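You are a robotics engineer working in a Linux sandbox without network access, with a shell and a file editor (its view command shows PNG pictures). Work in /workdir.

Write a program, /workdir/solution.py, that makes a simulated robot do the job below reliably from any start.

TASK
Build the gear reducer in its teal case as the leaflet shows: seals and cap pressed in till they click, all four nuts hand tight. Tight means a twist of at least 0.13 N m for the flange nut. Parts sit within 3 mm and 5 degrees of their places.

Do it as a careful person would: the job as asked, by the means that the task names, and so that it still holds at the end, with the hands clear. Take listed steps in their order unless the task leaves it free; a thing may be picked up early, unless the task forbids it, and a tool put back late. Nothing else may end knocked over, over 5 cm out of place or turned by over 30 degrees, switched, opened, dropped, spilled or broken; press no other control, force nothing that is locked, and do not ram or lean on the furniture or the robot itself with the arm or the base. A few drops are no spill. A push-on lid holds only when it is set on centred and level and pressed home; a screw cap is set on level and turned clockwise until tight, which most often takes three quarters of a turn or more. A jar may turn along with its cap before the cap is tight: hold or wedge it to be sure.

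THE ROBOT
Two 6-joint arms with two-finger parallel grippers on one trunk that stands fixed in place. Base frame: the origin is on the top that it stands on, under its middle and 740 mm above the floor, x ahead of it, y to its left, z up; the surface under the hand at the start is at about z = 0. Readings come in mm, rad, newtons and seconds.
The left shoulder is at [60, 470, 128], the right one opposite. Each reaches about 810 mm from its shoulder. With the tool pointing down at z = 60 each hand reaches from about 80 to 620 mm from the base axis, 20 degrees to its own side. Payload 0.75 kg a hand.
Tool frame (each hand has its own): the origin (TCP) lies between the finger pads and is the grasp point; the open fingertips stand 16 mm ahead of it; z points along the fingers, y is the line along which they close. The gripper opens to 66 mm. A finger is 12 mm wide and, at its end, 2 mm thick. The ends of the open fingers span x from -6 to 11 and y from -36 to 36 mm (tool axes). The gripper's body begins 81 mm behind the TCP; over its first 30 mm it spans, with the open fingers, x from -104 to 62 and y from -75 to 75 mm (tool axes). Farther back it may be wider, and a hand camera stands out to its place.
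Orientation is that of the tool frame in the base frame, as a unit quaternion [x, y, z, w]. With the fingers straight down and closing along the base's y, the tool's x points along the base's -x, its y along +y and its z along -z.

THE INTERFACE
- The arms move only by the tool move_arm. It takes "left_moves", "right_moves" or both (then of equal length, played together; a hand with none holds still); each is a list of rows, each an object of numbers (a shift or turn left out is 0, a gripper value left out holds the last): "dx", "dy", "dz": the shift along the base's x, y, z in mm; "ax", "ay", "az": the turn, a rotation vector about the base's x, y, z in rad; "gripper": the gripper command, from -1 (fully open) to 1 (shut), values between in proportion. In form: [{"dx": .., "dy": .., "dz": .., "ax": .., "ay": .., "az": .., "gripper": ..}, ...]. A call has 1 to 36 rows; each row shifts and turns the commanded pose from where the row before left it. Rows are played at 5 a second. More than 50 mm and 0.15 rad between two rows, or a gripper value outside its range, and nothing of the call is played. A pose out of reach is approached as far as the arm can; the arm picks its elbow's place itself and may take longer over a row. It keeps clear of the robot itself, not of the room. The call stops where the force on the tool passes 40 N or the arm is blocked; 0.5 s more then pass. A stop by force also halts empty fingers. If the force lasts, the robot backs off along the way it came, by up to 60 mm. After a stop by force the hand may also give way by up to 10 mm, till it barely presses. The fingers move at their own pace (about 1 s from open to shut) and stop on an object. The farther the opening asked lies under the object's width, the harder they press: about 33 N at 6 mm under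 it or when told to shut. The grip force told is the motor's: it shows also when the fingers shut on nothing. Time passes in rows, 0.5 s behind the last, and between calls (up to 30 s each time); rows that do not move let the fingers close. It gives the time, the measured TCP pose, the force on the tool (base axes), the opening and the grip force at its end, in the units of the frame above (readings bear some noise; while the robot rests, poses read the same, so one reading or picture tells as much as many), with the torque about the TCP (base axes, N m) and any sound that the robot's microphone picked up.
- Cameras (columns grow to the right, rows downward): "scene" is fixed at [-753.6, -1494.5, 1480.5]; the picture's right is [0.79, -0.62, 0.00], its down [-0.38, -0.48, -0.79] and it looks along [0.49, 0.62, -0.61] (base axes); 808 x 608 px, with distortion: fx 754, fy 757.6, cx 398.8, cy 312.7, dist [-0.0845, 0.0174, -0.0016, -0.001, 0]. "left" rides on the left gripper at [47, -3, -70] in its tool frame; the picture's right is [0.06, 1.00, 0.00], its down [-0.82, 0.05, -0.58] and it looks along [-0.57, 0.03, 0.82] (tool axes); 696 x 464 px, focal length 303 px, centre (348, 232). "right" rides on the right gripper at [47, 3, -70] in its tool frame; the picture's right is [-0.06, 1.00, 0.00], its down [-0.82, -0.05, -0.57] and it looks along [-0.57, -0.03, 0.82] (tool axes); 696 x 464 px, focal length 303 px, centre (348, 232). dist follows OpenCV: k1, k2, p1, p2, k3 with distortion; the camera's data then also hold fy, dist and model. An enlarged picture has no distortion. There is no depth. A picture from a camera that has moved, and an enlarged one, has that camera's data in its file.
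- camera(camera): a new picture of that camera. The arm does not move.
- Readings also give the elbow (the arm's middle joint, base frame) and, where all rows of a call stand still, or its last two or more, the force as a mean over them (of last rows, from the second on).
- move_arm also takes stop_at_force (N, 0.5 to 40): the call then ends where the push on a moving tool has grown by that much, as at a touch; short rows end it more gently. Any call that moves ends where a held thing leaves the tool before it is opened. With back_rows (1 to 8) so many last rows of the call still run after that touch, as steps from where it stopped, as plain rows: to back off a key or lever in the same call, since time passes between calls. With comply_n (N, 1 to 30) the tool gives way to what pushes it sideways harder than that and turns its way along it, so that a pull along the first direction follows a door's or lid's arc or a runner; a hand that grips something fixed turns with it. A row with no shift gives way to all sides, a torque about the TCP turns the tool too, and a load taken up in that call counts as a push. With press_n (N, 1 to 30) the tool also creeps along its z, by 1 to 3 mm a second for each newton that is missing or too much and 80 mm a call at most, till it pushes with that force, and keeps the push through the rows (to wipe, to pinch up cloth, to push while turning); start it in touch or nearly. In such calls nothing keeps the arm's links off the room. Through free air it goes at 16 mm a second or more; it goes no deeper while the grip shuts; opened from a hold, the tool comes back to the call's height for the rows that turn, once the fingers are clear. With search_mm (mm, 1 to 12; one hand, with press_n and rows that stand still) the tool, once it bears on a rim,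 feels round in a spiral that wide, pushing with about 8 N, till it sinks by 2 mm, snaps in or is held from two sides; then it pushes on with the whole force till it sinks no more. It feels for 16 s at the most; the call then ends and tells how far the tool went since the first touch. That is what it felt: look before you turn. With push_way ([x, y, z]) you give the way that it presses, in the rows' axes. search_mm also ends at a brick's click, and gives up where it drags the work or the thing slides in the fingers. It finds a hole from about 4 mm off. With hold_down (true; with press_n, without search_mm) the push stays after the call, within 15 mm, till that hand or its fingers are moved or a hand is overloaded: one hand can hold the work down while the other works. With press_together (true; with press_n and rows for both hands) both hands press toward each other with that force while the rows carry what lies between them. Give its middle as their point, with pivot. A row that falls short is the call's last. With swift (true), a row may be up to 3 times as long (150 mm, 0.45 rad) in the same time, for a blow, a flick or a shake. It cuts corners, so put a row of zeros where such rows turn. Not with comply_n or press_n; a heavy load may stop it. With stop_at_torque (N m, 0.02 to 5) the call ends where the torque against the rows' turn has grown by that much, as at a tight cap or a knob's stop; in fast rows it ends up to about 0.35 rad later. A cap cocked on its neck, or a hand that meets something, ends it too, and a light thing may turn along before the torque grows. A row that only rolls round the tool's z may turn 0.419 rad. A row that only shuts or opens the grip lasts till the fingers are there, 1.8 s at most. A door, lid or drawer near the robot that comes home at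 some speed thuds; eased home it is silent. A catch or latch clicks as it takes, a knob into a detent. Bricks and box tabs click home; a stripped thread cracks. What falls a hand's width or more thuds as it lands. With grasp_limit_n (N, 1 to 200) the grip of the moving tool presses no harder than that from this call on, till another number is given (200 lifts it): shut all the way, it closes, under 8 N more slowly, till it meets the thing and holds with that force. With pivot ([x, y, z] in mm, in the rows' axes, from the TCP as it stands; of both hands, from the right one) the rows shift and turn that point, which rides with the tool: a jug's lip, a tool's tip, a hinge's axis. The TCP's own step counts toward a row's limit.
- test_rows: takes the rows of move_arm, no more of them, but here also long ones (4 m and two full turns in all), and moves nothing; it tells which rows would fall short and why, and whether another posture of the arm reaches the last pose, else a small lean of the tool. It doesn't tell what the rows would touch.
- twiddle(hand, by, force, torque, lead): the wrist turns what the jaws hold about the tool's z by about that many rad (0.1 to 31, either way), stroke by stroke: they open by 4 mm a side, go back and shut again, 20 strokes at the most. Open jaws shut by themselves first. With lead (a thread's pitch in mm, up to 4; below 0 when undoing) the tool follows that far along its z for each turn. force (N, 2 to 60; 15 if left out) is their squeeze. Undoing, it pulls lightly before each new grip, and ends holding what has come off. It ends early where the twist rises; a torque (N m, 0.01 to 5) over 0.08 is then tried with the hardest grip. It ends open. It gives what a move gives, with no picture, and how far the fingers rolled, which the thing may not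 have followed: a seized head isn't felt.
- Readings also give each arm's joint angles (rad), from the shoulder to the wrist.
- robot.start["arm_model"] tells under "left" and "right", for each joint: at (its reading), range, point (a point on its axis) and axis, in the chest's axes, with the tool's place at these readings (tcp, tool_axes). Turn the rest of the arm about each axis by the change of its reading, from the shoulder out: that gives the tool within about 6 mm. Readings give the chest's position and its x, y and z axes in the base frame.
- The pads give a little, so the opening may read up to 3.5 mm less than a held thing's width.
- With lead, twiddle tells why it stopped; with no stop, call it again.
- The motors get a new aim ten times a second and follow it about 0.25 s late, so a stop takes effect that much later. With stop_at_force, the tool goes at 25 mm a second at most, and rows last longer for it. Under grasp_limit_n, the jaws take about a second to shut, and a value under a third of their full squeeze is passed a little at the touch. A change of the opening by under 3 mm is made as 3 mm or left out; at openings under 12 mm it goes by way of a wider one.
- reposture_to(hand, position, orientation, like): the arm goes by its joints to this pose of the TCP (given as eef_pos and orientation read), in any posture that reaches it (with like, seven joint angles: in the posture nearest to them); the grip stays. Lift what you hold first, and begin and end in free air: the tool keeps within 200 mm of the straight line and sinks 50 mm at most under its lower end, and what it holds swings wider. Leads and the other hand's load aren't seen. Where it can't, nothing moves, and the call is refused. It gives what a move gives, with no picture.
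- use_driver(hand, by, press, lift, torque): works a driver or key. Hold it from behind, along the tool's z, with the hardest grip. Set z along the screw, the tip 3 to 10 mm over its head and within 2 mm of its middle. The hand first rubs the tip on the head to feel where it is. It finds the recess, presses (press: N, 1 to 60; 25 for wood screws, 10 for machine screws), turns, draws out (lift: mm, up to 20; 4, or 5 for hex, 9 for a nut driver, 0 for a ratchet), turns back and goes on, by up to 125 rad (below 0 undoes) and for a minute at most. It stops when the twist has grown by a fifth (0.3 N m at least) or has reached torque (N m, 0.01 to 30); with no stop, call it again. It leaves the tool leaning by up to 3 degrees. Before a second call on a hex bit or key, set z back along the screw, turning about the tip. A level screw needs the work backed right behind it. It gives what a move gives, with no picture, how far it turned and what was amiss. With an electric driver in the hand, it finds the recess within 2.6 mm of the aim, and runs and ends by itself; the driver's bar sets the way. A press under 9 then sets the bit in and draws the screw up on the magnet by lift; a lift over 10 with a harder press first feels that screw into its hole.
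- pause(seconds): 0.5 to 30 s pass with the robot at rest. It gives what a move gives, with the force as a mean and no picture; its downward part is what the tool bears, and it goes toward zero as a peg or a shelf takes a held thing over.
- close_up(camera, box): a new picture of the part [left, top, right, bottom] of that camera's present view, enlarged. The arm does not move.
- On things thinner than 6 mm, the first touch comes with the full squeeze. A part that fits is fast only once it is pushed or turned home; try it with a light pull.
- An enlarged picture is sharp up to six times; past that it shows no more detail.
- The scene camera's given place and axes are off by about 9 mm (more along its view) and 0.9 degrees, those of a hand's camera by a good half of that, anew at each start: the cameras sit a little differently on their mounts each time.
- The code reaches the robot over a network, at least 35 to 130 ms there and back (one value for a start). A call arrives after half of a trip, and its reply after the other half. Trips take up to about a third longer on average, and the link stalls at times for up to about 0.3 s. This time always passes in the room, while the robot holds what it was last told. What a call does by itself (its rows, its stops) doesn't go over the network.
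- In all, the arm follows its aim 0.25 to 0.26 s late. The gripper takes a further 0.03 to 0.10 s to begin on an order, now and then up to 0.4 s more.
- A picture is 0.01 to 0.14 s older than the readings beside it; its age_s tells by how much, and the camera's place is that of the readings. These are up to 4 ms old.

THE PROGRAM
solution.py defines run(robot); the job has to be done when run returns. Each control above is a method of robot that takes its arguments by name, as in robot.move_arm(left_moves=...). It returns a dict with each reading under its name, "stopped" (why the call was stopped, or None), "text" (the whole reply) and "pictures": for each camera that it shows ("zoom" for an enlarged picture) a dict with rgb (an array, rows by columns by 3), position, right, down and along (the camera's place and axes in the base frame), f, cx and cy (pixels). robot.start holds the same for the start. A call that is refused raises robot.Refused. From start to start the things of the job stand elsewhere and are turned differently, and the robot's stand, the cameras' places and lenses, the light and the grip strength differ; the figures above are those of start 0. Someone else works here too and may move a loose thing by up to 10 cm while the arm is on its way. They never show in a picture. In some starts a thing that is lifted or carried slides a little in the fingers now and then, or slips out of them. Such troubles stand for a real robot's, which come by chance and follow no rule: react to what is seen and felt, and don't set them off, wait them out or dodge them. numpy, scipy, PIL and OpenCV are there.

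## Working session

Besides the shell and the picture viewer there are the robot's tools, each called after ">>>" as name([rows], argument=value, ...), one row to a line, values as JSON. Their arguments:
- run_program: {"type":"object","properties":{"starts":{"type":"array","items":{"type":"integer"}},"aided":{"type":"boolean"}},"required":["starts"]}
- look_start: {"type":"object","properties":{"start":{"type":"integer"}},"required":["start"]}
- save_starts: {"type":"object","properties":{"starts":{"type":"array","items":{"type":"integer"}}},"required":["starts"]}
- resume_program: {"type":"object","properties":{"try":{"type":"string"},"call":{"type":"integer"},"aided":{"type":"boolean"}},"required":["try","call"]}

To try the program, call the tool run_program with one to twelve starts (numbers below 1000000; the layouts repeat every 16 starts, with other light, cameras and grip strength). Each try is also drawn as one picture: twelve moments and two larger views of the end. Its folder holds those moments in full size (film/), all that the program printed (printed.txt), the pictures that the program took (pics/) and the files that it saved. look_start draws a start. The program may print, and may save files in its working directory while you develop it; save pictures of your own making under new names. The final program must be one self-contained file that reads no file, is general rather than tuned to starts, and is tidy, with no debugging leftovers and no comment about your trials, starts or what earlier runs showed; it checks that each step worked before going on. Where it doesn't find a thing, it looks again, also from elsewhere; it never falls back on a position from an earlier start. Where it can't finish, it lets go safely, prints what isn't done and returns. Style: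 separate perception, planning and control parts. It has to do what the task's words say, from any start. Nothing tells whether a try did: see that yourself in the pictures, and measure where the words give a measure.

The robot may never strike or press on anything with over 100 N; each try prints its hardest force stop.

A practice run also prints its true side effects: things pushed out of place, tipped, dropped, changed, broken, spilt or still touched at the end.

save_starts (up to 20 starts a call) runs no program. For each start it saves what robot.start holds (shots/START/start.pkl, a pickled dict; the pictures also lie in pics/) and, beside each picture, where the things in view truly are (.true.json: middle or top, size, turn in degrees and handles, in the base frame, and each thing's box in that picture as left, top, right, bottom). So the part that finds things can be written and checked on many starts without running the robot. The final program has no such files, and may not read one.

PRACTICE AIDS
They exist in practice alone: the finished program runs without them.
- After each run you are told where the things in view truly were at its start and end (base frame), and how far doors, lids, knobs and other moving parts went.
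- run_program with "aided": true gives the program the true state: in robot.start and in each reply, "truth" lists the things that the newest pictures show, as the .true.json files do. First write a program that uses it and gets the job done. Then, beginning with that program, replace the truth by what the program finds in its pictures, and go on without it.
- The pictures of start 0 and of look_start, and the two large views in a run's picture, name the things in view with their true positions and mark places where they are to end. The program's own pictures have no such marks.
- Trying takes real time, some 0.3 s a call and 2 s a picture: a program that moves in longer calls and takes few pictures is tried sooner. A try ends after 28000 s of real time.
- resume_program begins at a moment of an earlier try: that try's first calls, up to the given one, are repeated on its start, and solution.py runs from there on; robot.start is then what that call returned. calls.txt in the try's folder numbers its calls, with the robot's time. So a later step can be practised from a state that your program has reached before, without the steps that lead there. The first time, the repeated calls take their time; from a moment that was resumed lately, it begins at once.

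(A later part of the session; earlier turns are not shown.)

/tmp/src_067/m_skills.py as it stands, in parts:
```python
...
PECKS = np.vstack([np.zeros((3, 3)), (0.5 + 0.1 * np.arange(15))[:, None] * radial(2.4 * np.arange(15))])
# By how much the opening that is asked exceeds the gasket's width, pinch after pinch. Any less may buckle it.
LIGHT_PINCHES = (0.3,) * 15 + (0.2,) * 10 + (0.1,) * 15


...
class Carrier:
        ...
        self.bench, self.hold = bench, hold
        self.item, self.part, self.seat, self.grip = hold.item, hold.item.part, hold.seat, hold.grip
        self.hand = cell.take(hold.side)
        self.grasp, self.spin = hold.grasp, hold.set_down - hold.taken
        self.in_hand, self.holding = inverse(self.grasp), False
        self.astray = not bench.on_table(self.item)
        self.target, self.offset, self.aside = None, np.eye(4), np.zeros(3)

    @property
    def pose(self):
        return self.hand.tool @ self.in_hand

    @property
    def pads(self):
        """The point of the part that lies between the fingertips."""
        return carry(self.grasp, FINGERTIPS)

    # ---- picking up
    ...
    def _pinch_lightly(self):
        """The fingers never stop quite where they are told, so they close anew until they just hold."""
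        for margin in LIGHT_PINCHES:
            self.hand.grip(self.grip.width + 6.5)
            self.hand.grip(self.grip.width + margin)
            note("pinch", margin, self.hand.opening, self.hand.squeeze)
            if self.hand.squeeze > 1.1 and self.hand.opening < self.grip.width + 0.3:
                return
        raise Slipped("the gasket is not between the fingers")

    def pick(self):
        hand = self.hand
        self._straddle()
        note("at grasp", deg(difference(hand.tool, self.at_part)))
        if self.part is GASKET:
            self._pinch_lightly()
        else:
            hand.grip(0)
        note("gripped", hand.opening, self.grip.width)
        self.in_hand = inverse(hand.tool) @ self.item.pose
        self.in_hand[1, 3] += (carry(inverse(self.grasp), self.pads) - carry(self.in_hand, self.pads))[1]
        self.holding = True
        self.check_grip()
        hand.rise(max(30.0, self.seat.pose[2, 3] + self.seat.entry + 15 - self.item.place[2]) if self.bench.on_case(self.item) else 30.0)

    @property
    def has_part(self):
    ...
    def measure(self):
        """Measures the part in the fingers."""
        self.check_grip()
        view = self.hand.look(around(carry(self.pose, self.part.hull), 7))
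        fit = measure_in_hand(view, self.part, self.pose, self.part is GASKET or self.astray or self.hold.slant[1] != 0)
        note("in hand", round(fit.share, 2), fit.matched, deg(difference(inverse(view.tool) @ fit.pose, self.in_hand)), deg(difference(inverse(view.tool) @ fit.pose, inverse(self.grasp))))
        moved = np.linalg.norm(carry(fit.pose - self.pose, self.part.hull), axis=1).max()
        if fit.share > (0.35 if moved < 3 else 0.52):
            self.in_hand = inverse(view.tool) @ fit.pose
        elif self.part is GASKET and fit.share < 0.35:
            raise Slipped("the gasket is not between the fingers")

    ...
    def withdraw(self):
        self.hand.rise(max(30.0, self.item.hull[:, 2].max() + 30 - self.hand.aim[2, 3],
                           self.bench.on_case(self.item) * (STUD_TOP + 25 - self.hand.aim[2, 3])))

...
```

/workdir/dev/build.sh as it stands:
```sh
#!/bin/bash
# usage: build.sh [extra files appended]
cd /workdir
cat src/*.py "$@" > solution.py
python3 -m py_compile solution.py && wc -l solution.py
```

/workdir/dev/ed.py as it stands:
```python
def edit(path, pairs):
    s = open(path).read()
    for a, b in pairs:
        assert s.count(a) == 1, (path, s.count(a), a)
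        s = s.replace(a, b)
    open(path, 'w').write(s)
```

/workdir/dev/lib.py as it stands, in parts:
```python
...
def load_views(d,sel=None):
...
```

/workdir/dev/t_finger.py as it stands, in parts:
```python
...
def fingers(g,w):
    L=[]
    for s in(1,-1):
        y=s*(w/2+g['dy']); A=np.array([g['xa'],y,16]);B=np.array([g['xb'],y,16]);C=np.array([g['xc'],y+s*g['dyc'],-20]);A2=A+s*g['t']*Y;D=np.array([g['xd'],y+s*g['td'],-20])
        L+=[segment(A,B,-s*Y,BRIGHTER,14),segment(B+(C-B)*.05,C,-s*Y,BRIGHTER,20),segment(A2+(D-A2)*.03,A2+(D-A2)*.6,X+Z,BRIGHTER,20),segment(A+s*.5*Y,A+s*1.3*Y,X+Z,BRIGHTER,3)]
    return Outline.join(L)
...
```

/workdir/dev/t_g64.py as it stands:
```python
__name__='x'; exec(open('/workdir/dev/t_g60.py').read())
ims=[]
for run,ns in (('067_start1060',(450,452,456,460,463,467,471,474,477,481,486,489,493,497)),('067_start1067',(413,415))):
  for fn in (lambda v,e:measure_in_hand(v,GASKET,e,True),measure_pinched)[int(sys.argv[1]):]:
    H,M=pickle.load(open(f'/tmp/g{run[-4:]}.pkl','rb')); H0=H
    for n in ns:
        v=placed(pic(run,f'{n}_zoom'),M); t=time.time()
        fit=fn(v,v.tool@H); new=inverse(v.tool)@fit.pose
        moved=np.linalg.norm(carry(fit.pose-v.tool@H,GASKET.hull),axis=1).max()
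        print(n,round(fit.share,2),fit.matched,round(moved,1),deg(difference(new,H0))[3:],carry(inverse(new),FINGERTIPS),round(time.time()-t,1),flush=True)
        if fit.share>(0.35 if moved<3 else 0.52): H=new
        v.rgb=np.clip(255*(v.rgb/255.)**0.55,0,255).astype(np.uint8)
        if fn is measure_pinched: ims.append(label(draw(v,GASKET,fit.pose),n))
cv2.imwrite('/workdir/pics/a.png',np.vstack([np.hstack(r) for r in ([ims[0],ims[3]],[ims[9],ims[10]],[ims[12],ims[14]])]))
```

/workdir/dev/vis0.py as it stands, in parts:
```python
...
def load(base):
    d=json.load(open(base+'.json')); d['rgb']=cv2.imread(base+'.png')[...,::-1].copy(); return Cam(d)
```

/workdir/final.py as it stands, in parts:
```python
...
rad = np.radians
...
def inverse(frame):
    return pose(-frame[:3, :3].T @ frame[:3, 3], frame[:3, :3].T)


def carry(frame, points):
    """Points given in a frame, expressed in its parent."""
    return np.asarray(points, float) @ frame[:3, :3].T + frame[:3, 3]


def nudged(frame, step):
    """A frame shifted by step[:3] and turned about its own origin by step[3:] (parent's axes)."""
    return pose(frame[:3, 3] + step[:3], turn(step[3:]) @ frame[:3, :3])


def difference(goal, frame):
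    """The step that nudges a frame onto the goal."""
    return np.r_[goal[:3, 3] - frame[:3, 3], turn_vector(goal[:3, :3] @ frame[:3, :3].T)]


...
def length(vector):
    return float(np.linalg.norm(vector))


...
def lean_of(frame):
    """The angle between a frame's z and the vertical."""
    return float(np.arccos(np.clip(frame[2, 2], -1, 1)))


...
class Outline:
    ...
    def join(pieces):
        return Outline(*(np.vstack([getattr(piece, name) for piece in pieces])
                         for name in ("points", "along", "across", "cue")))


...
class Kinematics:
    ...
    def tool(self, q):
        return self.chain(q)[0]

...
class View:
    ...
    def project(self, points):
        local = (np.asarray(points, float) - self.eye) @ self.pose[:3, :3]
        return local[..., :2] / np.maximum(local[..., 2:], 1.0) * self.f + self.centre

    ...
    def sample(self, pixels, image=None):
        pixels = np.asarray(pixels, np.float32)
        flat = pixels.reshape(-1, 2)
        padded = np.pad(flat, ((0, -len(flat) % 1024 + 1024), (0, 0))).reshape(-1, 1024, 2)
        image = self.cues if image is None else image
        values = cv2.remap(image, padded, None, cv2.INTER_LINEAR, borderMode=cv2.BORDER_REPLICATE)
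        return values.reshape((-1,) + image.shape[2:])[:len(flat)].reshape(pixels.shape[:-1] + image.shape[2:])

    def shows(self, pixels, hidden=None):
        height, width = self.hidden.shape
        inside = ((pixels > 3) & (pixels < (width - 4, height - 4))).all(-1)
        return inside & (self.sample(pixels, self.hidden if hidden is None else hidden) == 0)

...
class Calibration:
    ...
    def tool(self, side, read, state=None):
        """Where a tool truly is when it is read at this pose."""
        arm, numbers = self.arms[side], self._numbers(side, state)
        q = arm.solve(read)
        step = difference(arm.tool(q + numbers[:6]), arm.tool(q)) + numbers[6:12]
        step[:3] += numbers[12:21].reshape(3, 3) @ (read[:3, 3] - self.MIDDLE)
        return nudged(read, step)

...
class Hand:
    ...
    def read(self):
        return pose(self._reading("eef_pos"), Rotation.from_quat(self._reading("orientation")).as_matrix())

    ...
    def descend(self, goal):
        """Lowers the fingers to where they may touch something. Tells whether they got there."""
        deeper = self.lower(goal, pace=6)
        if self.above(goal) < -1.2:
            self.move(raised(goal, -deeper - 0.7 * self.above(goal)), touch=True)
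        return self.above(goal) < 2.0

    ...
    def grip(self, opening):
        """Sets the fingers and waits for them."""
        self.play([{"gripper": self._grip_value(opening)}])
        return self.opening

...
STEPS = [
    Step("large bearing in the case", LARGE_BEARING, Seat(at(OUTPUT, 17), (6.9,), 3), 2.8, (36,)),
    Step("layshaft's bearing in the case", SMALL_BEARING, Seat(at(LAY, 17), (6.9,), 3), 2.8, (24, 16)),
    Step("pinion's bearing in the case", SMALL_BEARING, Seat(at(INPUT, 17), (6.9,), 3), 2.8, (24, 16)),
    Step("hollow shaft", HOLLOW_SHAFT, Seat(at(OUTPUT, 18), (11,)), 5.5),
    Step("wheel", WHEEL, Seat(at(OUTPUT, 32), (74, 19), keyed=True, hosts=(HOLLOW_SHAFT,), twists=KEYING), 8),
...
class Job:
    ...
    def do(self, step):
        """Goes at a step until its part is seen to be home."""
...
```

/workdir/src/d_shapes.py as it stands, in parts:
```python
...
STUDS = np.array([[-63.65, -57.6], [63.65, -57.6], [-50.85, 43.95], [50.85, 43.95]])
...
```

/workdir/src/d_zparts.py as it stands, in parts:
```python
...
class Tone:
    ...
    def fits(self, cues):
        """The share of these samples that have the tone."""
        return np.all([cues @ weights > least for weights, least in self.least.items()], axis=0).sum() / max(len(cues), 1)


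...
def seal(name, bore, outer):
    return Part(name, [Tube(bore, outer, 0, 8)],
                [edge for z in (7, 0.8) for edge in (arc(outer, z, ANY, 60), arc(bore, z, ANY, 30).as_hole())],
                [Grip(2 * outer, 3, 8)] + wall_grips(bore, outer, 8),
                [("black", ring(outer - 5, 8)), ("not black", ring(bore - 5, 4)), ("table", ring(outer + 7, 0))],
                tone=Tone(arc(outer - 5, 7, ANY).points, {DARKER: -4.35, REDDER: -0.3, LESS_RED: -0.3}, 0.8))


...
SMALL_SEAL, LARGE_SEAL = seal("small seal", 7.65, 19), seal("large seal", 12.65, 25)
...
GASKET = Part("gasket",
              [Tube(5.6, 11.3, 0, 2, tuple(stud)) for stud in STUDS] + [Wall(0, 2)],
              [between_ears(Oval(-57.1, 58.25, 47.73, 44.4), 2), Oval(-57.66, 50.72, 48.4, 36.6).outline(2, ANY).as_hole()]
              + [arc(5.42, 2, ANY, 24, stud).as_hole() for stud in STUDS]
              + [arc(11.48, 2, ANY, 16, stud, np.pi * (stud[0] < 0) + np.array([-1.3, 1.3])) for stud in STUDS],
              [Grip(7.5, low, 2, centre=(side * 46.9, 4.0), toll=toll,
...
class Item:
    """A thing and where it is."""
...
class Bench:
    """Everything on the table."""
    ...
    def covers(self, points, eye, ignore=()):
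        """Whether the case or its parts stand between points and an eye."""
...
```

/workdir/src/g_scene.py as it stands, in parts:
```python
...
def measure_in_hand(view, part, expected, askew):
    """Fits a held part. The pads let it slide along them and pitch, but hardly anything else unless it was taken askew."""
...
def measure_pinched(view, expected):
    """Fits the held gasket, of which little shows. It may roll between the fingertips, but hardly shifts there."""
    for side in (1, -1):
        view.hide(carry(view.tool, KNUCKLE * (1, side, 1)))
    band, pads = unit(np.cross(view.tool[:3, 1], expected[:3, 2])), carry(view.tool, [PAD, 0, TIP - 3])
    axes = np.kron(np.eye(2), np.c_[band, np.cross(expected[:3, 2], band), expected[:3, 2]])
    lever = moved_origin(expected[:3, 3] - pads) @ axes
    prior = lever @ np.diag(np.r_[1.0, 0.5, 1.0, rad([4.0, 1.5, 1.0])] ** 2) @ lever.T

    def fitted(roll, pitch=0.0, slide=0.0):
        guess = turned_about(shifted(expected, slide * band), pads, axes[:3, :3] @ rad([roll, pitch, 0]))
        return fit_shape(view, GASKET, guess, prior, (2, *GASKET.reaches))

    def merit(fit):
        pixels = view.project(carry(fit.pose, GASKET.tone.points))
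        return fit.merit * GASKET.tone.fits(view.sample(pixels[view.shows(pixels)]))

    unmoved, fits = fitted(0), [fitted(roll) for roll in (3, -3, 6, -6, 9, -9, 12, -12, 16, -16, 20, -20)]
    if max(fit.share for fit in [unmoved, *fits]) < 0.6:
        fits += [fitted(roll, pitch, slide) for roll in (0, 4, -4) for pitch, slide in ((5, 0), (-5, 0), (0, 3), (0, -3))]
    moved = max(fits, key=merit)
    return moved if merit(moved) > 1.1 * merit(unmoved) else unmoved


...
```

View /workdir/pics/a.png

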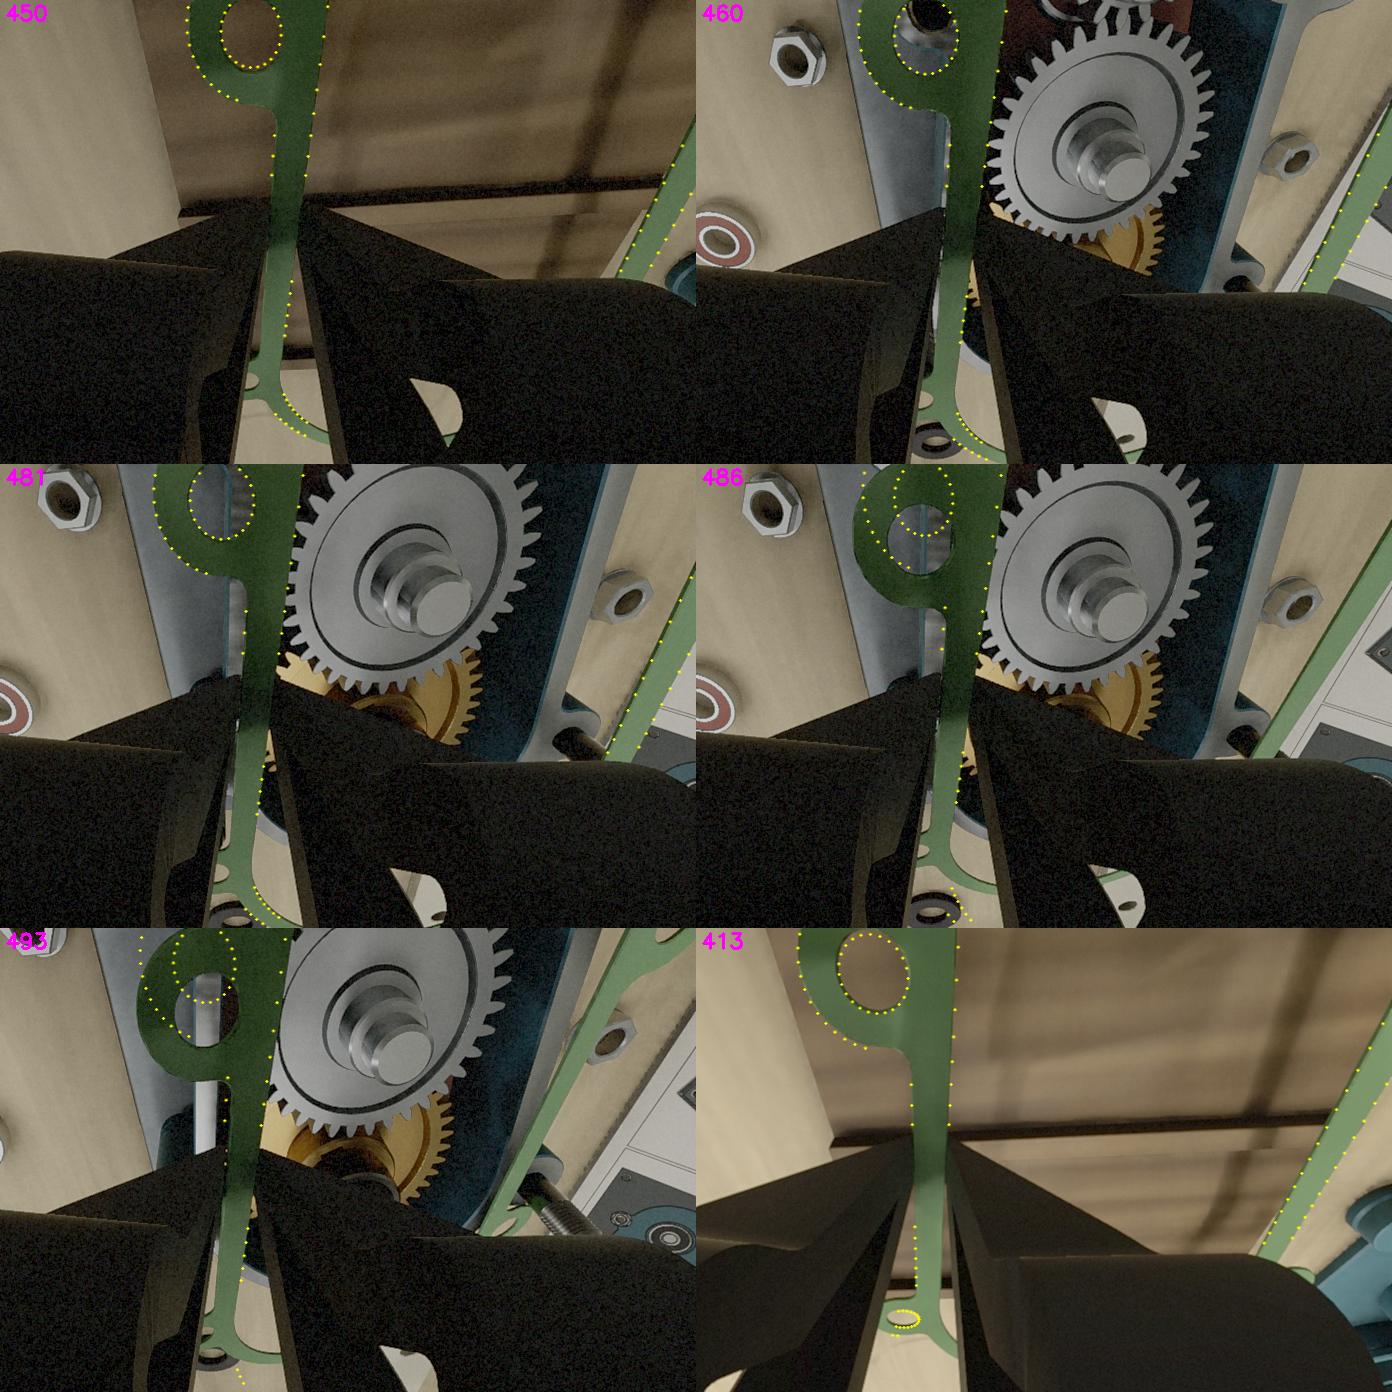

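```bash
cd /workdir; cat > /tmp/e3.py <<'EOF'
exec(open('/workdir/dev/ed.py').read())
edit('src/g_scene.py', [
('''        fits += [fitted(roll, pitch, slide) for roll in (0, 4, -4) for pitch, slide in ((5, 0), (-5, 0), (0, 3), (0, -3))]
''','''        fits += [fitted(roll, pitch) for roll in (0, 5, -5, 10, -10) for pitch in (4, -4, 9, -9)]
        fits += [fitted(0, slide=slide) for slide in (3, -3)]
'''),
])
edit('src/m_skills.py', [
('''# By how much the opening that is asked exceeds the gasket's width, pinch after pinch. Any less may buckle it.
LIGHT_PINCHES = (0.3,) * 15 + (0.2,) * 10 + (0.1,) * 15
''','''# Pinch after pinch: by how much the opening that is asked exceeds the gasket's width (any less may buckle it),
# and the squeeze that will do. The first ones only straighten it between the fingers.
LIGHT_PINCHES = [(0.3, np.inf)] * 2 + [(0.3, 1.65)] * 22 + [(0.2, 1.55)] * 12 + [(0.2, 1.1)] * 8 + [(0.1, 1.1)] * 12
'''),
('''        for margin in LIGHT_PINCHES:
''','''        for margin, enough in LIGHT_PINCHES:
'''),
('''self.hand.squeeze > 1.1 and''','''self.hand.squeeze > enough and'''),
('''    def pick(self):
        hand = self.hand
''','''    def _take(self):
        hand = self.hand
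'''),
('''    @property
    def has_part(self):''','''    def pick(self):
        """Takes and lifts the part. A gasket that sags in the fingers is laid down again and taken anew."""
        self._take()
        for _ in range(3 if self.part is GASKET and not self.astray else 0):
            self.measure()
            if lean_of(self.grasp @ self.in_hand) < rad(1.8):
                return
            note("SAGS")
            self.hand.descend(self.at_part)
            self.hand.grip(self.grip.width + 2 * self.grip.ease)
            self.holding = False
            self.withdraw()
            self._take()

    @property
    def has_part(self):'''),
('''        fit = measure_in_hand(view, self.part, self.pose, self.part is GASKET or self.astray or self.hold.slant[1] != 0)
''','''        if self.part is GASKET:
            fit = measure_pinched(view, self.pose)
        else:
            fit = measure_in_hand(view, self.part, self.pose, self.astray or self.hold.slant[1] != 0)
'''),
])
EOF
python /tmp/e3.py; cat > dev/t_g66.py <<'EOF'
__name__='x'; exec(open('/workdir/dev/t_g60.py').read())
def note(*a): pass
for d in sys.argv[1:]:
    text=open(f'/workdir/runs/{d}/notes.txt').read()
    L=text.split('CHECKPOINT gasket')[1].split('CHECKPOINT cover')[0]
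    K={int(m[0]):(float(m[1]),int(m[2]),np.array(m[3].split(),float)) for m in re.findall(r' p(\d+) in hand ([\d.]+) (\d+) \[([^\]]*)\]',L)}
    S={int(m[0]):(m[1],float(m[2]),int(m[3])) for m in re.findall(r' p(\d+) INSPECT (small seal|large seal) ([\d.]+) (\d+)',text)}
    F={}
    with open(f'/workdir/runs/{d}/fits.pkl','rb') as f:
        while True:
            try: e=pickle.load(f)
            except EOFError: break
            if e[0] in K and abs(e[3]-K[e[0]][0])<0.006 and e[2]==K[e[0]][1]: F.setdefault(e[0],e[4])
            if e[0] in S and abs(e[3]-S[e[0]][1])<0.006 and e[2]==S[e[0]][2]: F.setdefault(e[0],e[4])
    H=None; out=[]; seal=[]
    for v in load_views(d,lambda e:e['n'] in F):
        n=v.e['n']
        if n in S:
            p=SMALL_SEAL if S[n][0]=='small seal' else LARGE_SEAL; i=13 if p is SMALL_SEAL else 15
            B=Bench(v.e['case'],[]); B.fitted=[Item(s.part,v.e['case']@s.seat.pose) for s in STEPS[:i+1]]
            top=carry(F[n],p.tone.points); px=v.project(top[~B.covers(top,v.eye,ignore=B.fitted[-1:])]); c=v.sample(px[v.shows(px)])
            seal.append('%.2f:%.2f/%.2f r%.2f'%(S[n][1],p.tone.fits(c),(c[:,0]<4.35).mean(),np.median(c[:,1]))); continue
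        old=inverse(v.tool)@F[n]
        if H is None: H=nudged(old,-np.r_[K[n][2][:3],rad(K[n][2][3:])])
        fit=measure_pinched(v,v.tool@H); new=inverse(v.tool)@fit.pose
        moved=np.linalg.norm(carry(fit.pose-v.tool@H,GASKET.hull),axis=1).max()
        first=np.degrees(length(difference(new,H)[3:5]))
        if not out: out.append('lean %.1f |'%first)
        if fit.share>(0.35 if moved<3 else 0.52): H=new
        ends=np.c_[STUDS,np.zeros(4)]
        out.append('%.2f/%.1f/%.1f'%(fit.share,moved,np.linalg.norm(carry(new-old,ends)[:,:2],axis=1).max()))
    print(d[-4:],' '.join(out[:10]),'\n      seals',' '.join(seal),flush=True)
EOF
ls -d runs/065_* runs/056_start101[6-9] runs/058_start103[0-36] runs/051_start1010| grep -v 1051 | xargs -n1 basename | xargs -P 2 -n 11 python dev/t_g66.py; python dev/t_g64.py 1 | tail -6
```

```text
1010 lean 1.0 | 0.67/2.4/0.3 0.69/1.8/0.2 0.69/1.2/0.8 0.74/1.2/0.3 0.71/0.6/0.4 0.61/5.6/0.9 0.77/1.9/0.3 0.74/0.4/0.1 
      seals 0.75:1.00/1.00 r0.06 0.81:1.00/1.00 r0.07
1041 lean 0.3 | 0.51/1.7/0.1 0.53/1.0/2.1 0.64/0.6/1.2 0.65/0.8/1.0 0.65/0.7/0.8 0.61/1.1/0.9 
      seals 0.78:1.00/1.00 r-0.01 0.71:1.00/1.00 r0.01
1042 lean 2.7 | 0.73/6.6/0.6 0.62/2.8/0.5 0.64/0.7/0.8 0.78/0.3/0.2 0.72/0.7/0.1 0.76/0.5/0.0 0.74/0.8/0.3 0.68/0.5/0.7 
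      seals 0.80:0.97/0.97 r-0.01 0.70:1.00/1.00 r-0.10
1043 lean 0.5 | 0.64/1.0/0.2 0.61/0.8/0.2 0.64/0.7/0.2 0.62/0.5/0.1 0.58/0.4/0.0 
      seals 0.75:0.97/0.97 r-0.04 0.73:1.00/1.00 r0.01
1016 lean 0.5 | 0.53/1.4/0.8 0.66/2.1/0.3 0.57/1.1/0.1 0.54/0.8/0.8 0.58/1.1/0.0 0.62/1.5/1.1 0.61/0.5/1.2 
      seals 0.79:1.00/1.00 r-0.01 0.71:1.00/1.00 r-0.03
1017 lean 0.7 | 0.70/2.6/0.1 0.63/0.5/0.3 0.70/0.8/0.2 0.64/1.3/0.1 0.72/0.8/0.0 0.72/0.9/0.1 0.73/0.8/0.1 0.70/0.6/0.1 
      seals 0.68:1.00/1.00 r-0.01 0.69:1.00/1.00 r-0.01
1044 lean 0.3 | 0.68/0.6/0.8 0.58/1.2/0.9 0.68/0.9/0.3 0.67/0.4/0.7 0.72/1.9/0.1 0.73/0.2/0.1 0.69/0.5/0.1 0.74/0.6/0.1 0.68/0.8/0.2 
      seals 0.76:0.97/0.97 r0.06 0.69:1.00/1.00 r0.07
1045 lean 2.1 | 0.71/5.1/0.7 0.69/2.4/0.7 0.59/0.7/0.6 0.68/0.7/0.7 
      seals 0.70:1.00/1.00 r0.03 0.83:1.00/1.00 r0.01
1046 lean 0.5 | 0.62/2.0/0.7 0.68/0.7/0.4 0.59/0.7/0.1 0.55/0.4/0.3 0.61/0.7/0.7 
      seals 0.80:0.94/0.94 r-0.01 0.70:1.00/1.00 r0.03
1018 lean 2.7 | 0.75/6.5/0.1 0.70/3.0/0.3 0.71/0.9/0.1 0.79/0.6/0.2 0.84/2.1/0.1 0.85/0.4/0.2 0.53/14.8/1.8 0.73/6.3/3.8 0.49/4.9/3.6 
      seals 0.80:0.94/0.94 r0.01 0.83:1.00/1.00 r-0.00
1047 lean 14.0 | 0.67/33.5/6.5 0.05/13.1/5.9 
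      seals 0.87:0.97/0.97 r-0.01 0.72:1.00/1.00 r-0.01
1019 lean 1.4 | 0.64/3.8/0.1 0.73/2.4/0.1 0.73/0.3/0.2 0.71/0.5/0.0 0.70/1.0/0.1 0.72/2.3/0.1 0.72/2.9/0.0 0.69/1.0/0.0 
      seals 0.84:1.00/1.00 r0.01 0.75:1.00/1.00 r0.05
1048 lean 1.9 | 0.63/3.3/0.1 0.62/3.3/0.4 0.53/15.9/1.1 0.55/7.3/1.4 0.58/2.7/0.6 
      seals 0.83:0.97/0.97 r0.00 0.74:1.00/1.00 r0.00
1030 lean 0.3 | 0.75/0.6/0.1 0.79/0.9/0.6 0.74/0.6/0.2 0.74/0.6/0.2 0.75/0.4/0.3 0.69/0.5/0.3 0.69/0.6/0.2 
      seals 0.71:1.00/1.00 r0.06 0.70:1.00/1.00 r-0.02
1049 lean 3.0 | 0.65/7.3/0.1 0.58/4.2/0.4 0.70/1.0/0.1 0.73/0.4/0.1 0.78/0.4/0.1 0.70/0.4/0.2 0.76/0.9/0.1 0.69/0.6/0.1 0.73/0.2/0.1 
      seals 0.79:0.94/0.94 r0.07 0.68:1.00/1.00 r-0.01
1031 lean 2.1 | 0.58/4.7/1.1 0.55/1.8/2.0 0.62/0.8/2.3 0.73/10.8/0.1 0.73/0.6/0.0 
      seals 0.81:1.00/1.00 r0.04 0.71:1.00/1.00 r0.05
1055 lean 0.9 | 0.65/3.0/0.2 0.69/0.7/0.3 0.70/0.3/0.2 0.80/0.5/0.1 0.68/0.2/0.2 0.69/0.5/0.5 0.71/1.8/0.2 0.75/0.8/0.3 0.68/0.5/0.4 
      seals 0.70:0.97/0.97 r0.04 0.75:1.00/1.00 r0.03
1032 lean 0.2 | 0.68/0.8/0.0 0.52/4.1/2.9 0.51/4.1/2.6 0.51/4.5/2.3 0.74/4.0/0.3 
      seals 0.81:1.00/1.00 r-0.01 0.80:1.00/1.00 r-0.09
1033 lean 0.2 | 0.64/0.6/0.1 0.53/0.4/0.2 0.60/0.9/0.5 0.62/0.7/0.1 0.64/0.5/0.0 0.66/0.8/0.1 
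      seals 0.73:0.94/0.94 r-0.02 0.67:1.00/1.00 r0.03
1036 lean 0.3 | 0.61/1.0/0.2 0.62/0.8/0.3 0.60/0.8/0.4 0.62/0.7/0.1 0.58/0.8/0.1 0.62/0.8/0.1 0.72/0.8/0.2 0.69/0.5/0.1 0.63/0.4/0.4 
      seals 0.86:1.00/1.00 r-0.03 0.70:1.00/1.00 r-0.03
1040 lean 0.6 | 0.59/1.4/0.0 0.68/1.1/0.0 0.71/0.5/0.1 0.65/0.5/0.0 
      seals 0.77:1.00/1.00 r0.03 0.70:1.00/1.00 r0.05
486 0.59 52 25.0 [ 8.71  3.65 -0.73] [-46.34   3.37  -3.76] 0.7
489 0.52 49 10.0 [12.83  4.21 -1.34] [-45.88   3.06  -3.53] 0.7
493 0.59 75 27.7 [20.68  3.04 -2.61] [-45.58   4.22  -2.7 ] 0.7
497 0.55 80 15.5 [27.09  3.28 -4.11] [-45.37   4.54  -2.01] 0.8
413 0.57 51 9.2 [ 3.98  0.13 -0.83] [-46.59   2.48  -3.94] 0.8
415 0.18 15 3.1 [ 3.77  0.25 -0.84] [-47.05  -0.44  -3.91] 0.7
```

```bash
cd /workdir && cat dev/resume.txt; cat dev/b.sh; git status 2>/dev/null | head -3; diff -r /tmp/src_067 src | head -300
```

```text
/workdir/runs/065_start1047/ck_390.pkl
#!/bin/bash
# dev build: src + devtools + experiment
cd /workdir; dev/build.sh dev/devtools.py "$@" && python3 -m pyflakes solution.py 2>/dev/null | grep -v 'redefinition\|imported but' | head
diff -r /tmp/src_067/d_shapes.py src/d_shapes.py
65a66,69
> # The link that a nearly shut finger brings into its camera's view.
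> KNUCKLE = np.array([[x, y, z] for x in (-25, 21.5) for y in (16, 50) for z in (-50, -38)])
> 
> 
diff -r /tmp/src_067/d_zparts.py src/d_zparts.py
107c107
<     """What tells a part from its empty seat: at this share of some points, the weighted cues give at least so much."""
---
>     """What tells a part from its empty seat: at a share of these points, each weighting of the cues gives at least so much."""
109,110c109
<     weights: tuple
<     least: float
---
>     least: dict
112a112,115
>     def fits(self, cues):
>         """The share of these samples that have the tone."""
>         return np.all([cues @ weights > least for weights, least in self.least.items()], axis=0).sum() / max(len(cues), 1)
> 
194c197
<                  ("table", ring(outer + 9, 0))], tone=Tone(arc(outer - 5, height - 1, ANY).points, REDDER, 0.2, 0.5))
---
>                  ("table", ring(outer + 9, 0))], tone=Tone(arc(outer - 5, height - 1, ANY).points, {REDDER: 0.2}, 0.5))
202c205
<                 tone=Tone(arc(outer - 5, 7, ANY).points, DARKER, -4.35, 0.8))
---
>                 tone=Tone(arc(outer - 5, 7, ANY).points, {DARKER: -4.35, REDDER: -0.3, LESS_RED: -0.3}, 0.8))
211c214
<            tone=Tone(arc(14, 7, ANY).points, YELLOWER, 0.65, 0.8))
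---
>            tone=Tone(arc(14, 7, ANY).points, {YELLOWER: 0.65}, 0.8))
296c299
<               tone=Tone(OUTSIDE.grown(-3.3).outline(2, ANY, 10).points, GREENER, 0.35, 0.5))
---
>               tone=Tone(OUTSIDE.grown(-3.3).outline(2, ANY, 30).points, {GREENER: 0.35}, 0.5))
diff -r /tmp/src_067/g_scene.py src/g_scene.py
138c138
<     reaches = (3, 2, *part.reaches) if part.fold == 1 else part.reaches
---
>     reaches = (3, 2, *part.reaches) if part is COVER else part.reaches
149a150,174
> def measure_pinched(view, expected):
>     """Fits the held gasket, of which little shows. It may roll between the fingertips, but hardly shifts there."""
>     for side in (1, -1):
>         view.hide(carry(view.tool, KNUCKLE * (1, side, 1)))
>     band, pads = unit(np.cross(view.tool[:3, 1], expected[:3, 2])), carry(view.tool, [PAD, 0, TIP - 3])
>     axes = np.kron(np.eye(2), np.c_[band, np.cross(expected[:3, 2], band), expected[:3, 2]])
>     lever = moved_origin(expected[:3, 3] - pads) @ axes
>     prior = lever @ np.diag(np.r_[1.0, 0.5, 1.0, rad([4.0, 1.5, 1.0])] ** 2) @ lever.T
> 
>     def fitted(roll, pitch=0.0, slide=0.0):
>         guess = turned_about(shifted(expected, slide * band), pads, axes[:3, :3] @ rad([roll, pitch, 0]))
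>         return fit_shape(view, GASKET, guess, prior, (2, *GASKET.reaches))
> 
>     def merit(fit):
>         pixels = view.project(carry(fit.pose, GASKET.tone.points))
>         return fit.merit * GASKET.tone.fits(view.sample(pixels[view.shows(pixels)]))
> 
>     unmoved, fits = fitted(0), [fitted(roll) for roll in (3, -3, 6, -6, 9, -9, 12, -12, 16, -16, 20, -20)]
>     if max(fit.share for fit in [unmoved, *fits]) < 0.6:
>         fits += [fitted(roll, pitch) for roll in (0, 5, -5, 10, -10) for pitch in (4, -4, 9, -9)]
>         fits += [fitted(0, slide=slide) for slide in (3, -3)]
>     moved = max(fits, key=merit)
>     return moved if merit(moved) > 1.1 * merit(unmoved) else unmoved
> 
> 
209,210c234
<     pixels = pixels[view.shows(pixels)]
<     return len(pixels) > 0 and (view.sample(pixels) @ tone.weights > tone.least).mean() > tone.share
---
>     return tone.fits(view.sample(pixels[view.shows(pixels)])) > tone.share
diff -r /tmp/src_067/m_skills.py src/m_skills.py
8,9c8,10
< # By how much the opening that is asked exceeds the gasket's width, pinch after pinch. Any less may buckle it.
< LIGHT_PINCHES = (0.3,) * 15 + (0.2,) * 10 + (0.1,) * 15
---
> # Pinch after pinch: by how much the opening that is asked exceeds the gasket's width (any less may buckle it),
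> # and the squeeze that will do. The first ones only straighten it between the fingers.
> LIGHT_PINCHES = [(0.3, np.inf)] * 2 + [(0.3, 1.65)] * 22 + [(0.2, 1.55)] * 12 + [(0.2, 1.1)] * 8 + [(0.1, 1.1)] * 12
105c106
<         for margin in LIGHT_PINCHES:
---
>         for margin, enough in LIGHT_PINCHES:
109c110
<             if self.hand.squeeze > 1.1 and self.hand.opening < self.grip.width + 0.3:
---
>             if self.hand.squeeze > enough and self.hand.opening < self.grip.width + 0.3:
113c114
<     def pick(self):
---
>     def _take(self):
127a129,142
>     def pick(self):
>         """Takes and lifts the part. A gasket that sags in the fingers is laid down again and taken anew."""
>         self._take()
>         for _ in range(3 if self.part is GASKET and not self.astray else 0):
>             self.measure()
>             if lean_of(self.grasp @ self.in_hand) < rad(1.8):
>                 return
>             note("SAGS")
>             self.hand.descend(self.at_part)
>             self.hand.grip(self.grip.width + 2 * self.grip.ease)
>             self.holding = False
>             self.withdraw()
>             self._take()
> 
140c155,158
<         fit = measure_in_hand(view, self.part, self.pose, self.part is GASKET or self.astray or self.hold.slant[1] != 0)
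---
>         if self.part is GASKET:
>             fit = measure_pinched(view, self.pose)
>         else:
>             fit = measure_in_hand(view, self.part, self.pose, self.astray or self.hold.slant[1] != 0)
```

```bash
cd /workdir && sed -n 1,330p src/m_skills.py
```

```text
# ======================================================================================
# CONTROL: carrying parts
# ======================================================================================

# Where a part is tried, one after the other, when it does not enter its seat.
PECKS = np.vstack([np.zeros((3, 3)), (0.5 + 0.1 * np.arange(15))[:, None] * radial(2.4 * np.arange(15))])
# Pinch after pinch: by how much the opening that is asked exceeds the gasket's width (any less may buckle it),
# and the squeeze that will do. The first ones only straighten it between the fingers.
LIGHT_PINCHES = [(0.3, np.inf)] * 2 + [(0.3, 1.65)] * 22 + [(0.2, 1.55)] * 12 + [(0.2, 1.1)] * 8 + [(0.1, 1.1)] * 12


def around(points, margin):
    return np.vstack([points + margin * way for way in (X, -X, Y, -Y)])


def case_offset(view, bench):
    """The small motion that takes the case to where it appears from the arm's present posture."""
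    fit = measure_assembly(view, bench)
    note("case seen", round(fit.share, 2), fit.matched, deg(difference(fit.pose, bench.case.pose)))
    return fit.pose @ inverse(bench.case.pose) if fit.share > 0.35 and fit.matched > 60 else np.eye(4)


class Carrier:
    """A hand that takes one part to a seat."""

    def __init__(self, cell, bench, hold):
        self.bench, self.hold = bench, hold
        self.item, self.part, self.seat, self.grip = hold.item, hold.item.part, hold.seat, hold.grip
        self.hand = cell.take(hold.side)
        self.grasp, self.spin = hold.grasp, hold.set_down - hold.taken
        self.in_hand, self.holding = inverse(self.grasp), False
        self.astray = not bench.on_table(self.item)
        self.target, self.offset, self.aside = None, np.eye(4), np.zeros(3)

    @property
    def pose(self):
        return self.hand.tool @ self.in_hand

    @property
    def pads(self):
        """The point of the part that lies between the fingertips."""
        return carry(self.grasp, FINGERTIPS)

    # ---- picking up

    @property
    def at_part(self):
        return self.item.pose @ self.grasp

    def _over(self, height):
        """The tool's pose with its fingertips so far from touching the part."""
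        return raised(self.at_part, (self.part.height - self.grip.low if self.item.upright else 18) + height)

    def _lookout(self, height):
        """The lowest pose from this height up at which the wide open hand is clear of everything."""
        clearance = self.bench.clearance([self.item])
        for higher in range(0, 100, 4):
            tool = within_reach(self.hand.arm, self._over(height + higher), 5 if height + higher < 30 else 14)
            if clearance(carry(tool, hand_points(WIDEST))) > 3:
                break
        return tool

    def _sight(self, reach):
        view = self.hand.look(around(self.item.hull, reach + 4))
        least = self.part.plain
        fit = measure_astray(view, self.bench, self.item) if self.astray else measure_on_table(view, self.item, reach)
        if fit.share < least and not self.astray:
            note("not flat", round(fit.share, 2))
            fit, least, self.astray = measure_astray(view, self.bench, self.item), least + 0.12, True
        note("sight", self.part.name, round(fit.share, 2), deg(difference(fit.pose, self.item.pose)))
        if fit.share < least:
            raise Missing(f"the {self.part.name} is not where it was")
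        if self.part in (PINION, LAYSHAFT):
            teeth_turned = heading((inverse(self.item.pose) @ fit.pose)[:3, 0])
            self.grasp, self.spin = pose(axes=turn(-teeth_turned * Z)) @ self.grasp, self.spin + teeth_turned
        self.item.pose = fit.pose

    def approach(self):
        """Goes over the part and measures it. Tells whether it stands as the plan took it to."""
        self.hand.travel(self._lookout(35), CLEAR_LEVEL, opening=WIDEST)
        self.hand.grip(WIDEST)
        planned = self.at_part
        self._sight(9)
        change = difference(self.at_part, planned)
        return length(change[:3]) < 8 and length(change[3:]) < rad(6)

    def _straddle(self):
        """Brings the open fingers round the part."""
        hand, grip = self.hand, self.grip
        for _ in range(4):
            if hand.move(self._lookout(14), pace=20):
                raise Trouble(f"the {hand.side} arm does not get to the {self.part.name}")
            hand.grip(WIDEST)
            self._sight(3)
            hand.grip(grip.width + 2 * grip.room)
            hand.move(self._over(5), pace=10)
            hand.settle(self._over(5), sideways=1.5, upward=2.5)
            if hand.descend(self.at_part):
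                return
            note("STALLED", deg(difference(hand.tool, self.at_part)))
        raise Missing(f"the fingers do not get round the {self.part.name}")

    def _pinch_lightly(self):
        """The fingers never stop quite where they are told, so they close anew until they just hold."""
        for margin, enough in LIGHT_PINCHES:
            self.hand.grip(self.grip.width + 6.5)
            self.hand.grip(self.grip.width + margin)
            note("pinch", margin, self.hand.opening, self.hand.squeeze)
            if self.hand.squeeze > enough and self.hand.opening < self.grip.width + 0.3:
                return
        raise Slipped("the gasket is not between the fingers")

    def _take(self):
        hand = self.hand
        self._straddle()
        note("at grasp", deg(difference(hand.tool, self.at_part)))
        if self.part is GASKET:
            self._pinch_lightly()
        else:
            hand.grip(0)
        note("gripped", hand.opening, self.grip.width)
        self.in_hand = inverse(hand.tool) @ self.item.pose
        self.in_hand[1, 3] += (carry(inverse(self.grasp), self.pads) - carry(self.in_hand, self.pads))[1]
        self.holding = True
        self.check_grip()
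        hand.rise(max(30.0, self.seat.pose[2, 3] + self.seat.entry + 15 - self.item.place[2]) if self.bench.on_case(self.item) else 30.0)

    def pick(self):
        """Takes and lifts the part. A gasket that sags in the fingers is laid down again and taken anew."""
        self._take()
        for _ in range(3 if self.part is GASKET and not self.astray else 0):
            self.measure()
            if lean_of(self.grasp @ self.in_hand) < rad(1.8):
                return
            note("SAGS")
            self.hand.descend(self.at_part)
            self.hand.grip(self.grip.width + 2 * self.grip.ease)
            self.holding = False
            self.withdraw()
            self._take()

    @property
    def has_part(self):
        return self.holding and -5 < self.hand.opening - self.grip.width < 3

    def check_grip(self):
        if not self.has_part:
            raise Slipped(f"the {self.part.name} is not between the fingers")

    def measure(self):
        """Measures the part in the fingers."""
        self.check_grip()
        view = self.hand.look(around(carry(self.pose, self.part.hull), 7))
        if self.part is GASKET:
            fit = measure_pinched(view, self.pose)
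        else:
            fit = measure_in_hand(view, self.part, self.pose, self.astray or self.hold.slant[1] != 0)
        note("in hand", round(fit.share, 2), fit.matched, deg(difference(inverse(view.tool) @ fit.pose, self.in_hand)), deg(difference(inverse(view.tool) @ fit.pose, inverse(self.grasp))))
        moved = np.linalg.norm(carry(fit.pose - self.pose, self.part.hull), axis=1).max()
        if fit.share > (0.35 if moved < 3 else 0.52):
            self.in_hand = inverse(view.tool) @ fit.pose
        elif self.part is GASKET and fit.share < 0.35:
            raise Slipped("the gasket is not between the fingers")

    # ---- setting down

    def _measure_case(self):
        if self.bench.on_case(Item(self.part, self.target)):
            view = self.hand.look()
            if self.part is not GASKET:
                view.hide(carry(self.pose, self.part.hull))
            self.offset = case_offset(view, self.bench)

    def _goal(self, height):
        return shifted(self.offset @ self.target, height * Z + self.aside) @ inverse(self.in_hand)

    @property
    def release(self):
        """The height at which the fingers have to let go. It is greater if they hold the part lower than planned."""
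        lower = (self.pads - carry(inverse(self.in_hand), FINGERTIPS))[2]
        return self.seat.release + (max(0.0, lower) if self.seat.release > 0 else 0.0)

    def _lower(self, height, pace, push):
        """Lowers the part to a height. Tells whether it got there without more than this push."""
        self.hand.lower(self._goal(height), self.in_hand[:3, 3], pace, push)
        note("   low %.1f" % height, self.aside[:2], deg(difference(self.pose, self.offset @ self.target)), self.hand.force, round(self.hand.push, 1))
        return self.height < height + 2 and self.hand.push < push

    def _go(self, height, **options):
        """Moves the part to a height above its seat."""
        self.hand.move(self._goal(height), point=self.in_hand[:3, 3], **options)
        note("   go %.1f" % height, self.aside[:2], deg(difference(self.pose, self.offset @ self.target)), self.hand.force)

    @property
    def height(self):
        return (self.pose - self.offset @ self.target)[2, 3]

    @property
    def off_centre(self):
        """How far sideways the part's worst point is from where it is to go."""
        ends = self.part.hull[self.part.hull[:, 2] < 1] if self.seat.keyed else np.zeros((1, 3))
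        return np.linalg.norm((carry(self.pose, ends) - carry(self.offset @ self.target, ends))[:, :2], axis=1).max()

    def bring(self, target, entry):
        """Carries the part to just above the height at which it meets its seat."""
        hand = self.hand
        self.target, self.offset, self.aside = target, np.eye(4), np.zeros(3)
        self.measure()
        hang = max((tool[2, 3] - carry(tool @ self.in_hand, self.part.hull)[:, 2].min() for tool in (hand.tool, self._goal(0))))
        hand.travel(within_reach(hand.arm, self._goal(entry + 60)), CLEAR_LEVEL - TIP + hang,
                    pace=20 if self.part.radius > 30 else 35)
        for height, pace in ((entry + 16, 12), (entry + 9, 8)):
            self.measure()
            self._measure_case()
            self._go(height, pace=pace)

    def _slide_in(self, start):
        """Lowers the part from a height, lightly at each rim, until it is in or catches. Tells whether it is in."""
        for rim in (rim for rim in self.seat.rims if rim < start):
            if self.height > rim + 6.5:
                self._lower(rim + 4, pace=5, push=12)
            if not self._lower(max(rim - 3.5, self.release), pace=2.5, push=5) and self.height > rim - 4.5:
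                break
        else:
            if self.height > self.release + 1.2:
                self._lower(self.release, pace=4, push=9)
        return self.height < self.release + np.clip(self.seat.rims[-1] - 1.6 - self.release, 1.5, 3.5)

    def _feel_in(self):
        """Slides the part in. Where it catches, it is lifted a little and tried at another place and turn."""
        seat, target = self.seat, self.target
        start, turns = seat.entry + 4, 0
        for attempt, self.aside in enumerate(PECKS):
            self.target = spun(target, seat.twists[turns % len(seat.twists)])
            if attempt or self.height > start + 2:
                self._go(start, pace=5, touch=start < seat.entry)
            if attempt:
                self.measure()
            if attempt > 3 and lean_of(self.grasp @ self.in_hand) > rad(25):
                break
            if attempt % 6 == 5:
                self._measure_case()
            if self._slide_in(start):
                note("ENTERED", attempt)
                return
            caught = min((rim for rim in seat.rims if rim > self.height - 3), default=seat.entry)
            start = 4 + (seat.entry if caught > seat.entry - 10 else caught)
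            turns += caught < seat.rims[-1] + 10
        raise Trouble(f"the {self.part.name} does not enter its place")

    def _centre(self):
        """Sets the part at the height of its release again and again until it stands well centred there."""
        for attempt in range(14):
            if attempt:
                self._go(self.release + 10, pace=5)
            self._go(self.release + 5, pace=4)
            if self.height > self.release + 2.5:
                self._go(self.release + 0.5, pace=3, touch=True)
            self.measure()
            note("centre", attempt, self.off_centre, self.height)
            if self.off_centre < 0.8 + 0.05 * attempt and self.height < self.release + 2.5 + 0.15 * attempt:
                return
        raise Trouble(f"the {self.part.name} does not come to stand over its place")

    def insert(self):
        seat = self.seat
        self.bring(spun(seat.pose, self.spin), seat.entry)
        if seat.by_eye:
            self._centre()
        elif seat.rims:
            self._feel_in()
        else:
            self._lower(seat.release, pace=3, push=5)

    def let_go(self):
        """Opens as far as there is room and lifts the fingers clear. The part is then taken to be at its target."""
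        hand, grip = self.hand, self.grip
        clearance = self.bench.clearance([self.item])
        fitting = (gap for gap in np.arange(grip.ease, 2, -1) if clearance(carry(hand.tool, hand_points(grip.width + 2 * gap))) > 1)
        opening = grip.width + 2 * next(fitting, 2.0)
        for _ in range(4):
            if hand.grip(opening) > grip.width + 1.5:
                break
            note("WEDGED", hand.opening)
            hand.rise(3)
        self.holding, self.item.pose = False, self.target
        self.withdraw()
        if grip.aside:
            self._strip()

    def _strip(self):
        """A ring that has stayed on the finger in its bore is taken down again, and the finger is opened against its seat."""
        for _ in range(3):
            view = self.hand.look(around(carry(self.pose, self.part.hull), 7))
            clinging = measure_clinging(view, self.part, self.pose)
            if clinging is None:
                return
            self.in_hand = inverse(view.tool) @ clinging
            self._go(self.seat.entry + 6, pace=8)
            self._lower(self.release, pace=3, push=8)
            self.hand.grip(self.hand.opening + 5)
            self.withdraw()

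    def withdraw(self):
        self.hand.rise(max(30.0, self.item.hull[:, 2].max() + 30 - self.hand.aim[2, 3],
                           self.bench.on_case(self.item) * (STUD_TOP + 25 - self.hand.aim[2, 3])))

    def leave(self):
        """Goes up and away after the part has been lost."""
        self.holding = False
        self.hand.grip(max(self.hand.opening, self.grip.width) + 6)
        self.hand.rise(max(20.0, CLEAR_LEVEL - self.hand.aim[2, 3]))

    def put_back(self):
        """Lifts the part out of wherever it is and sets it down where it came from."""
        self.hand.rise(max(10.0, STUD_TOP + 25 - self.pose[2, 3]))
        try:
            self.bring(self.item.pose, 0)
        except Trouble:
            self.check_grip()
            self.target, self.offset = raised(self.pose, -self.pose[2, 3]), np.eye(4)
        self._lower(0, pace=3, push=5)
        self.let_go()


# ======================================================================================
# CONTROL: checking, pressing and tightening
# ======================================================================================
```

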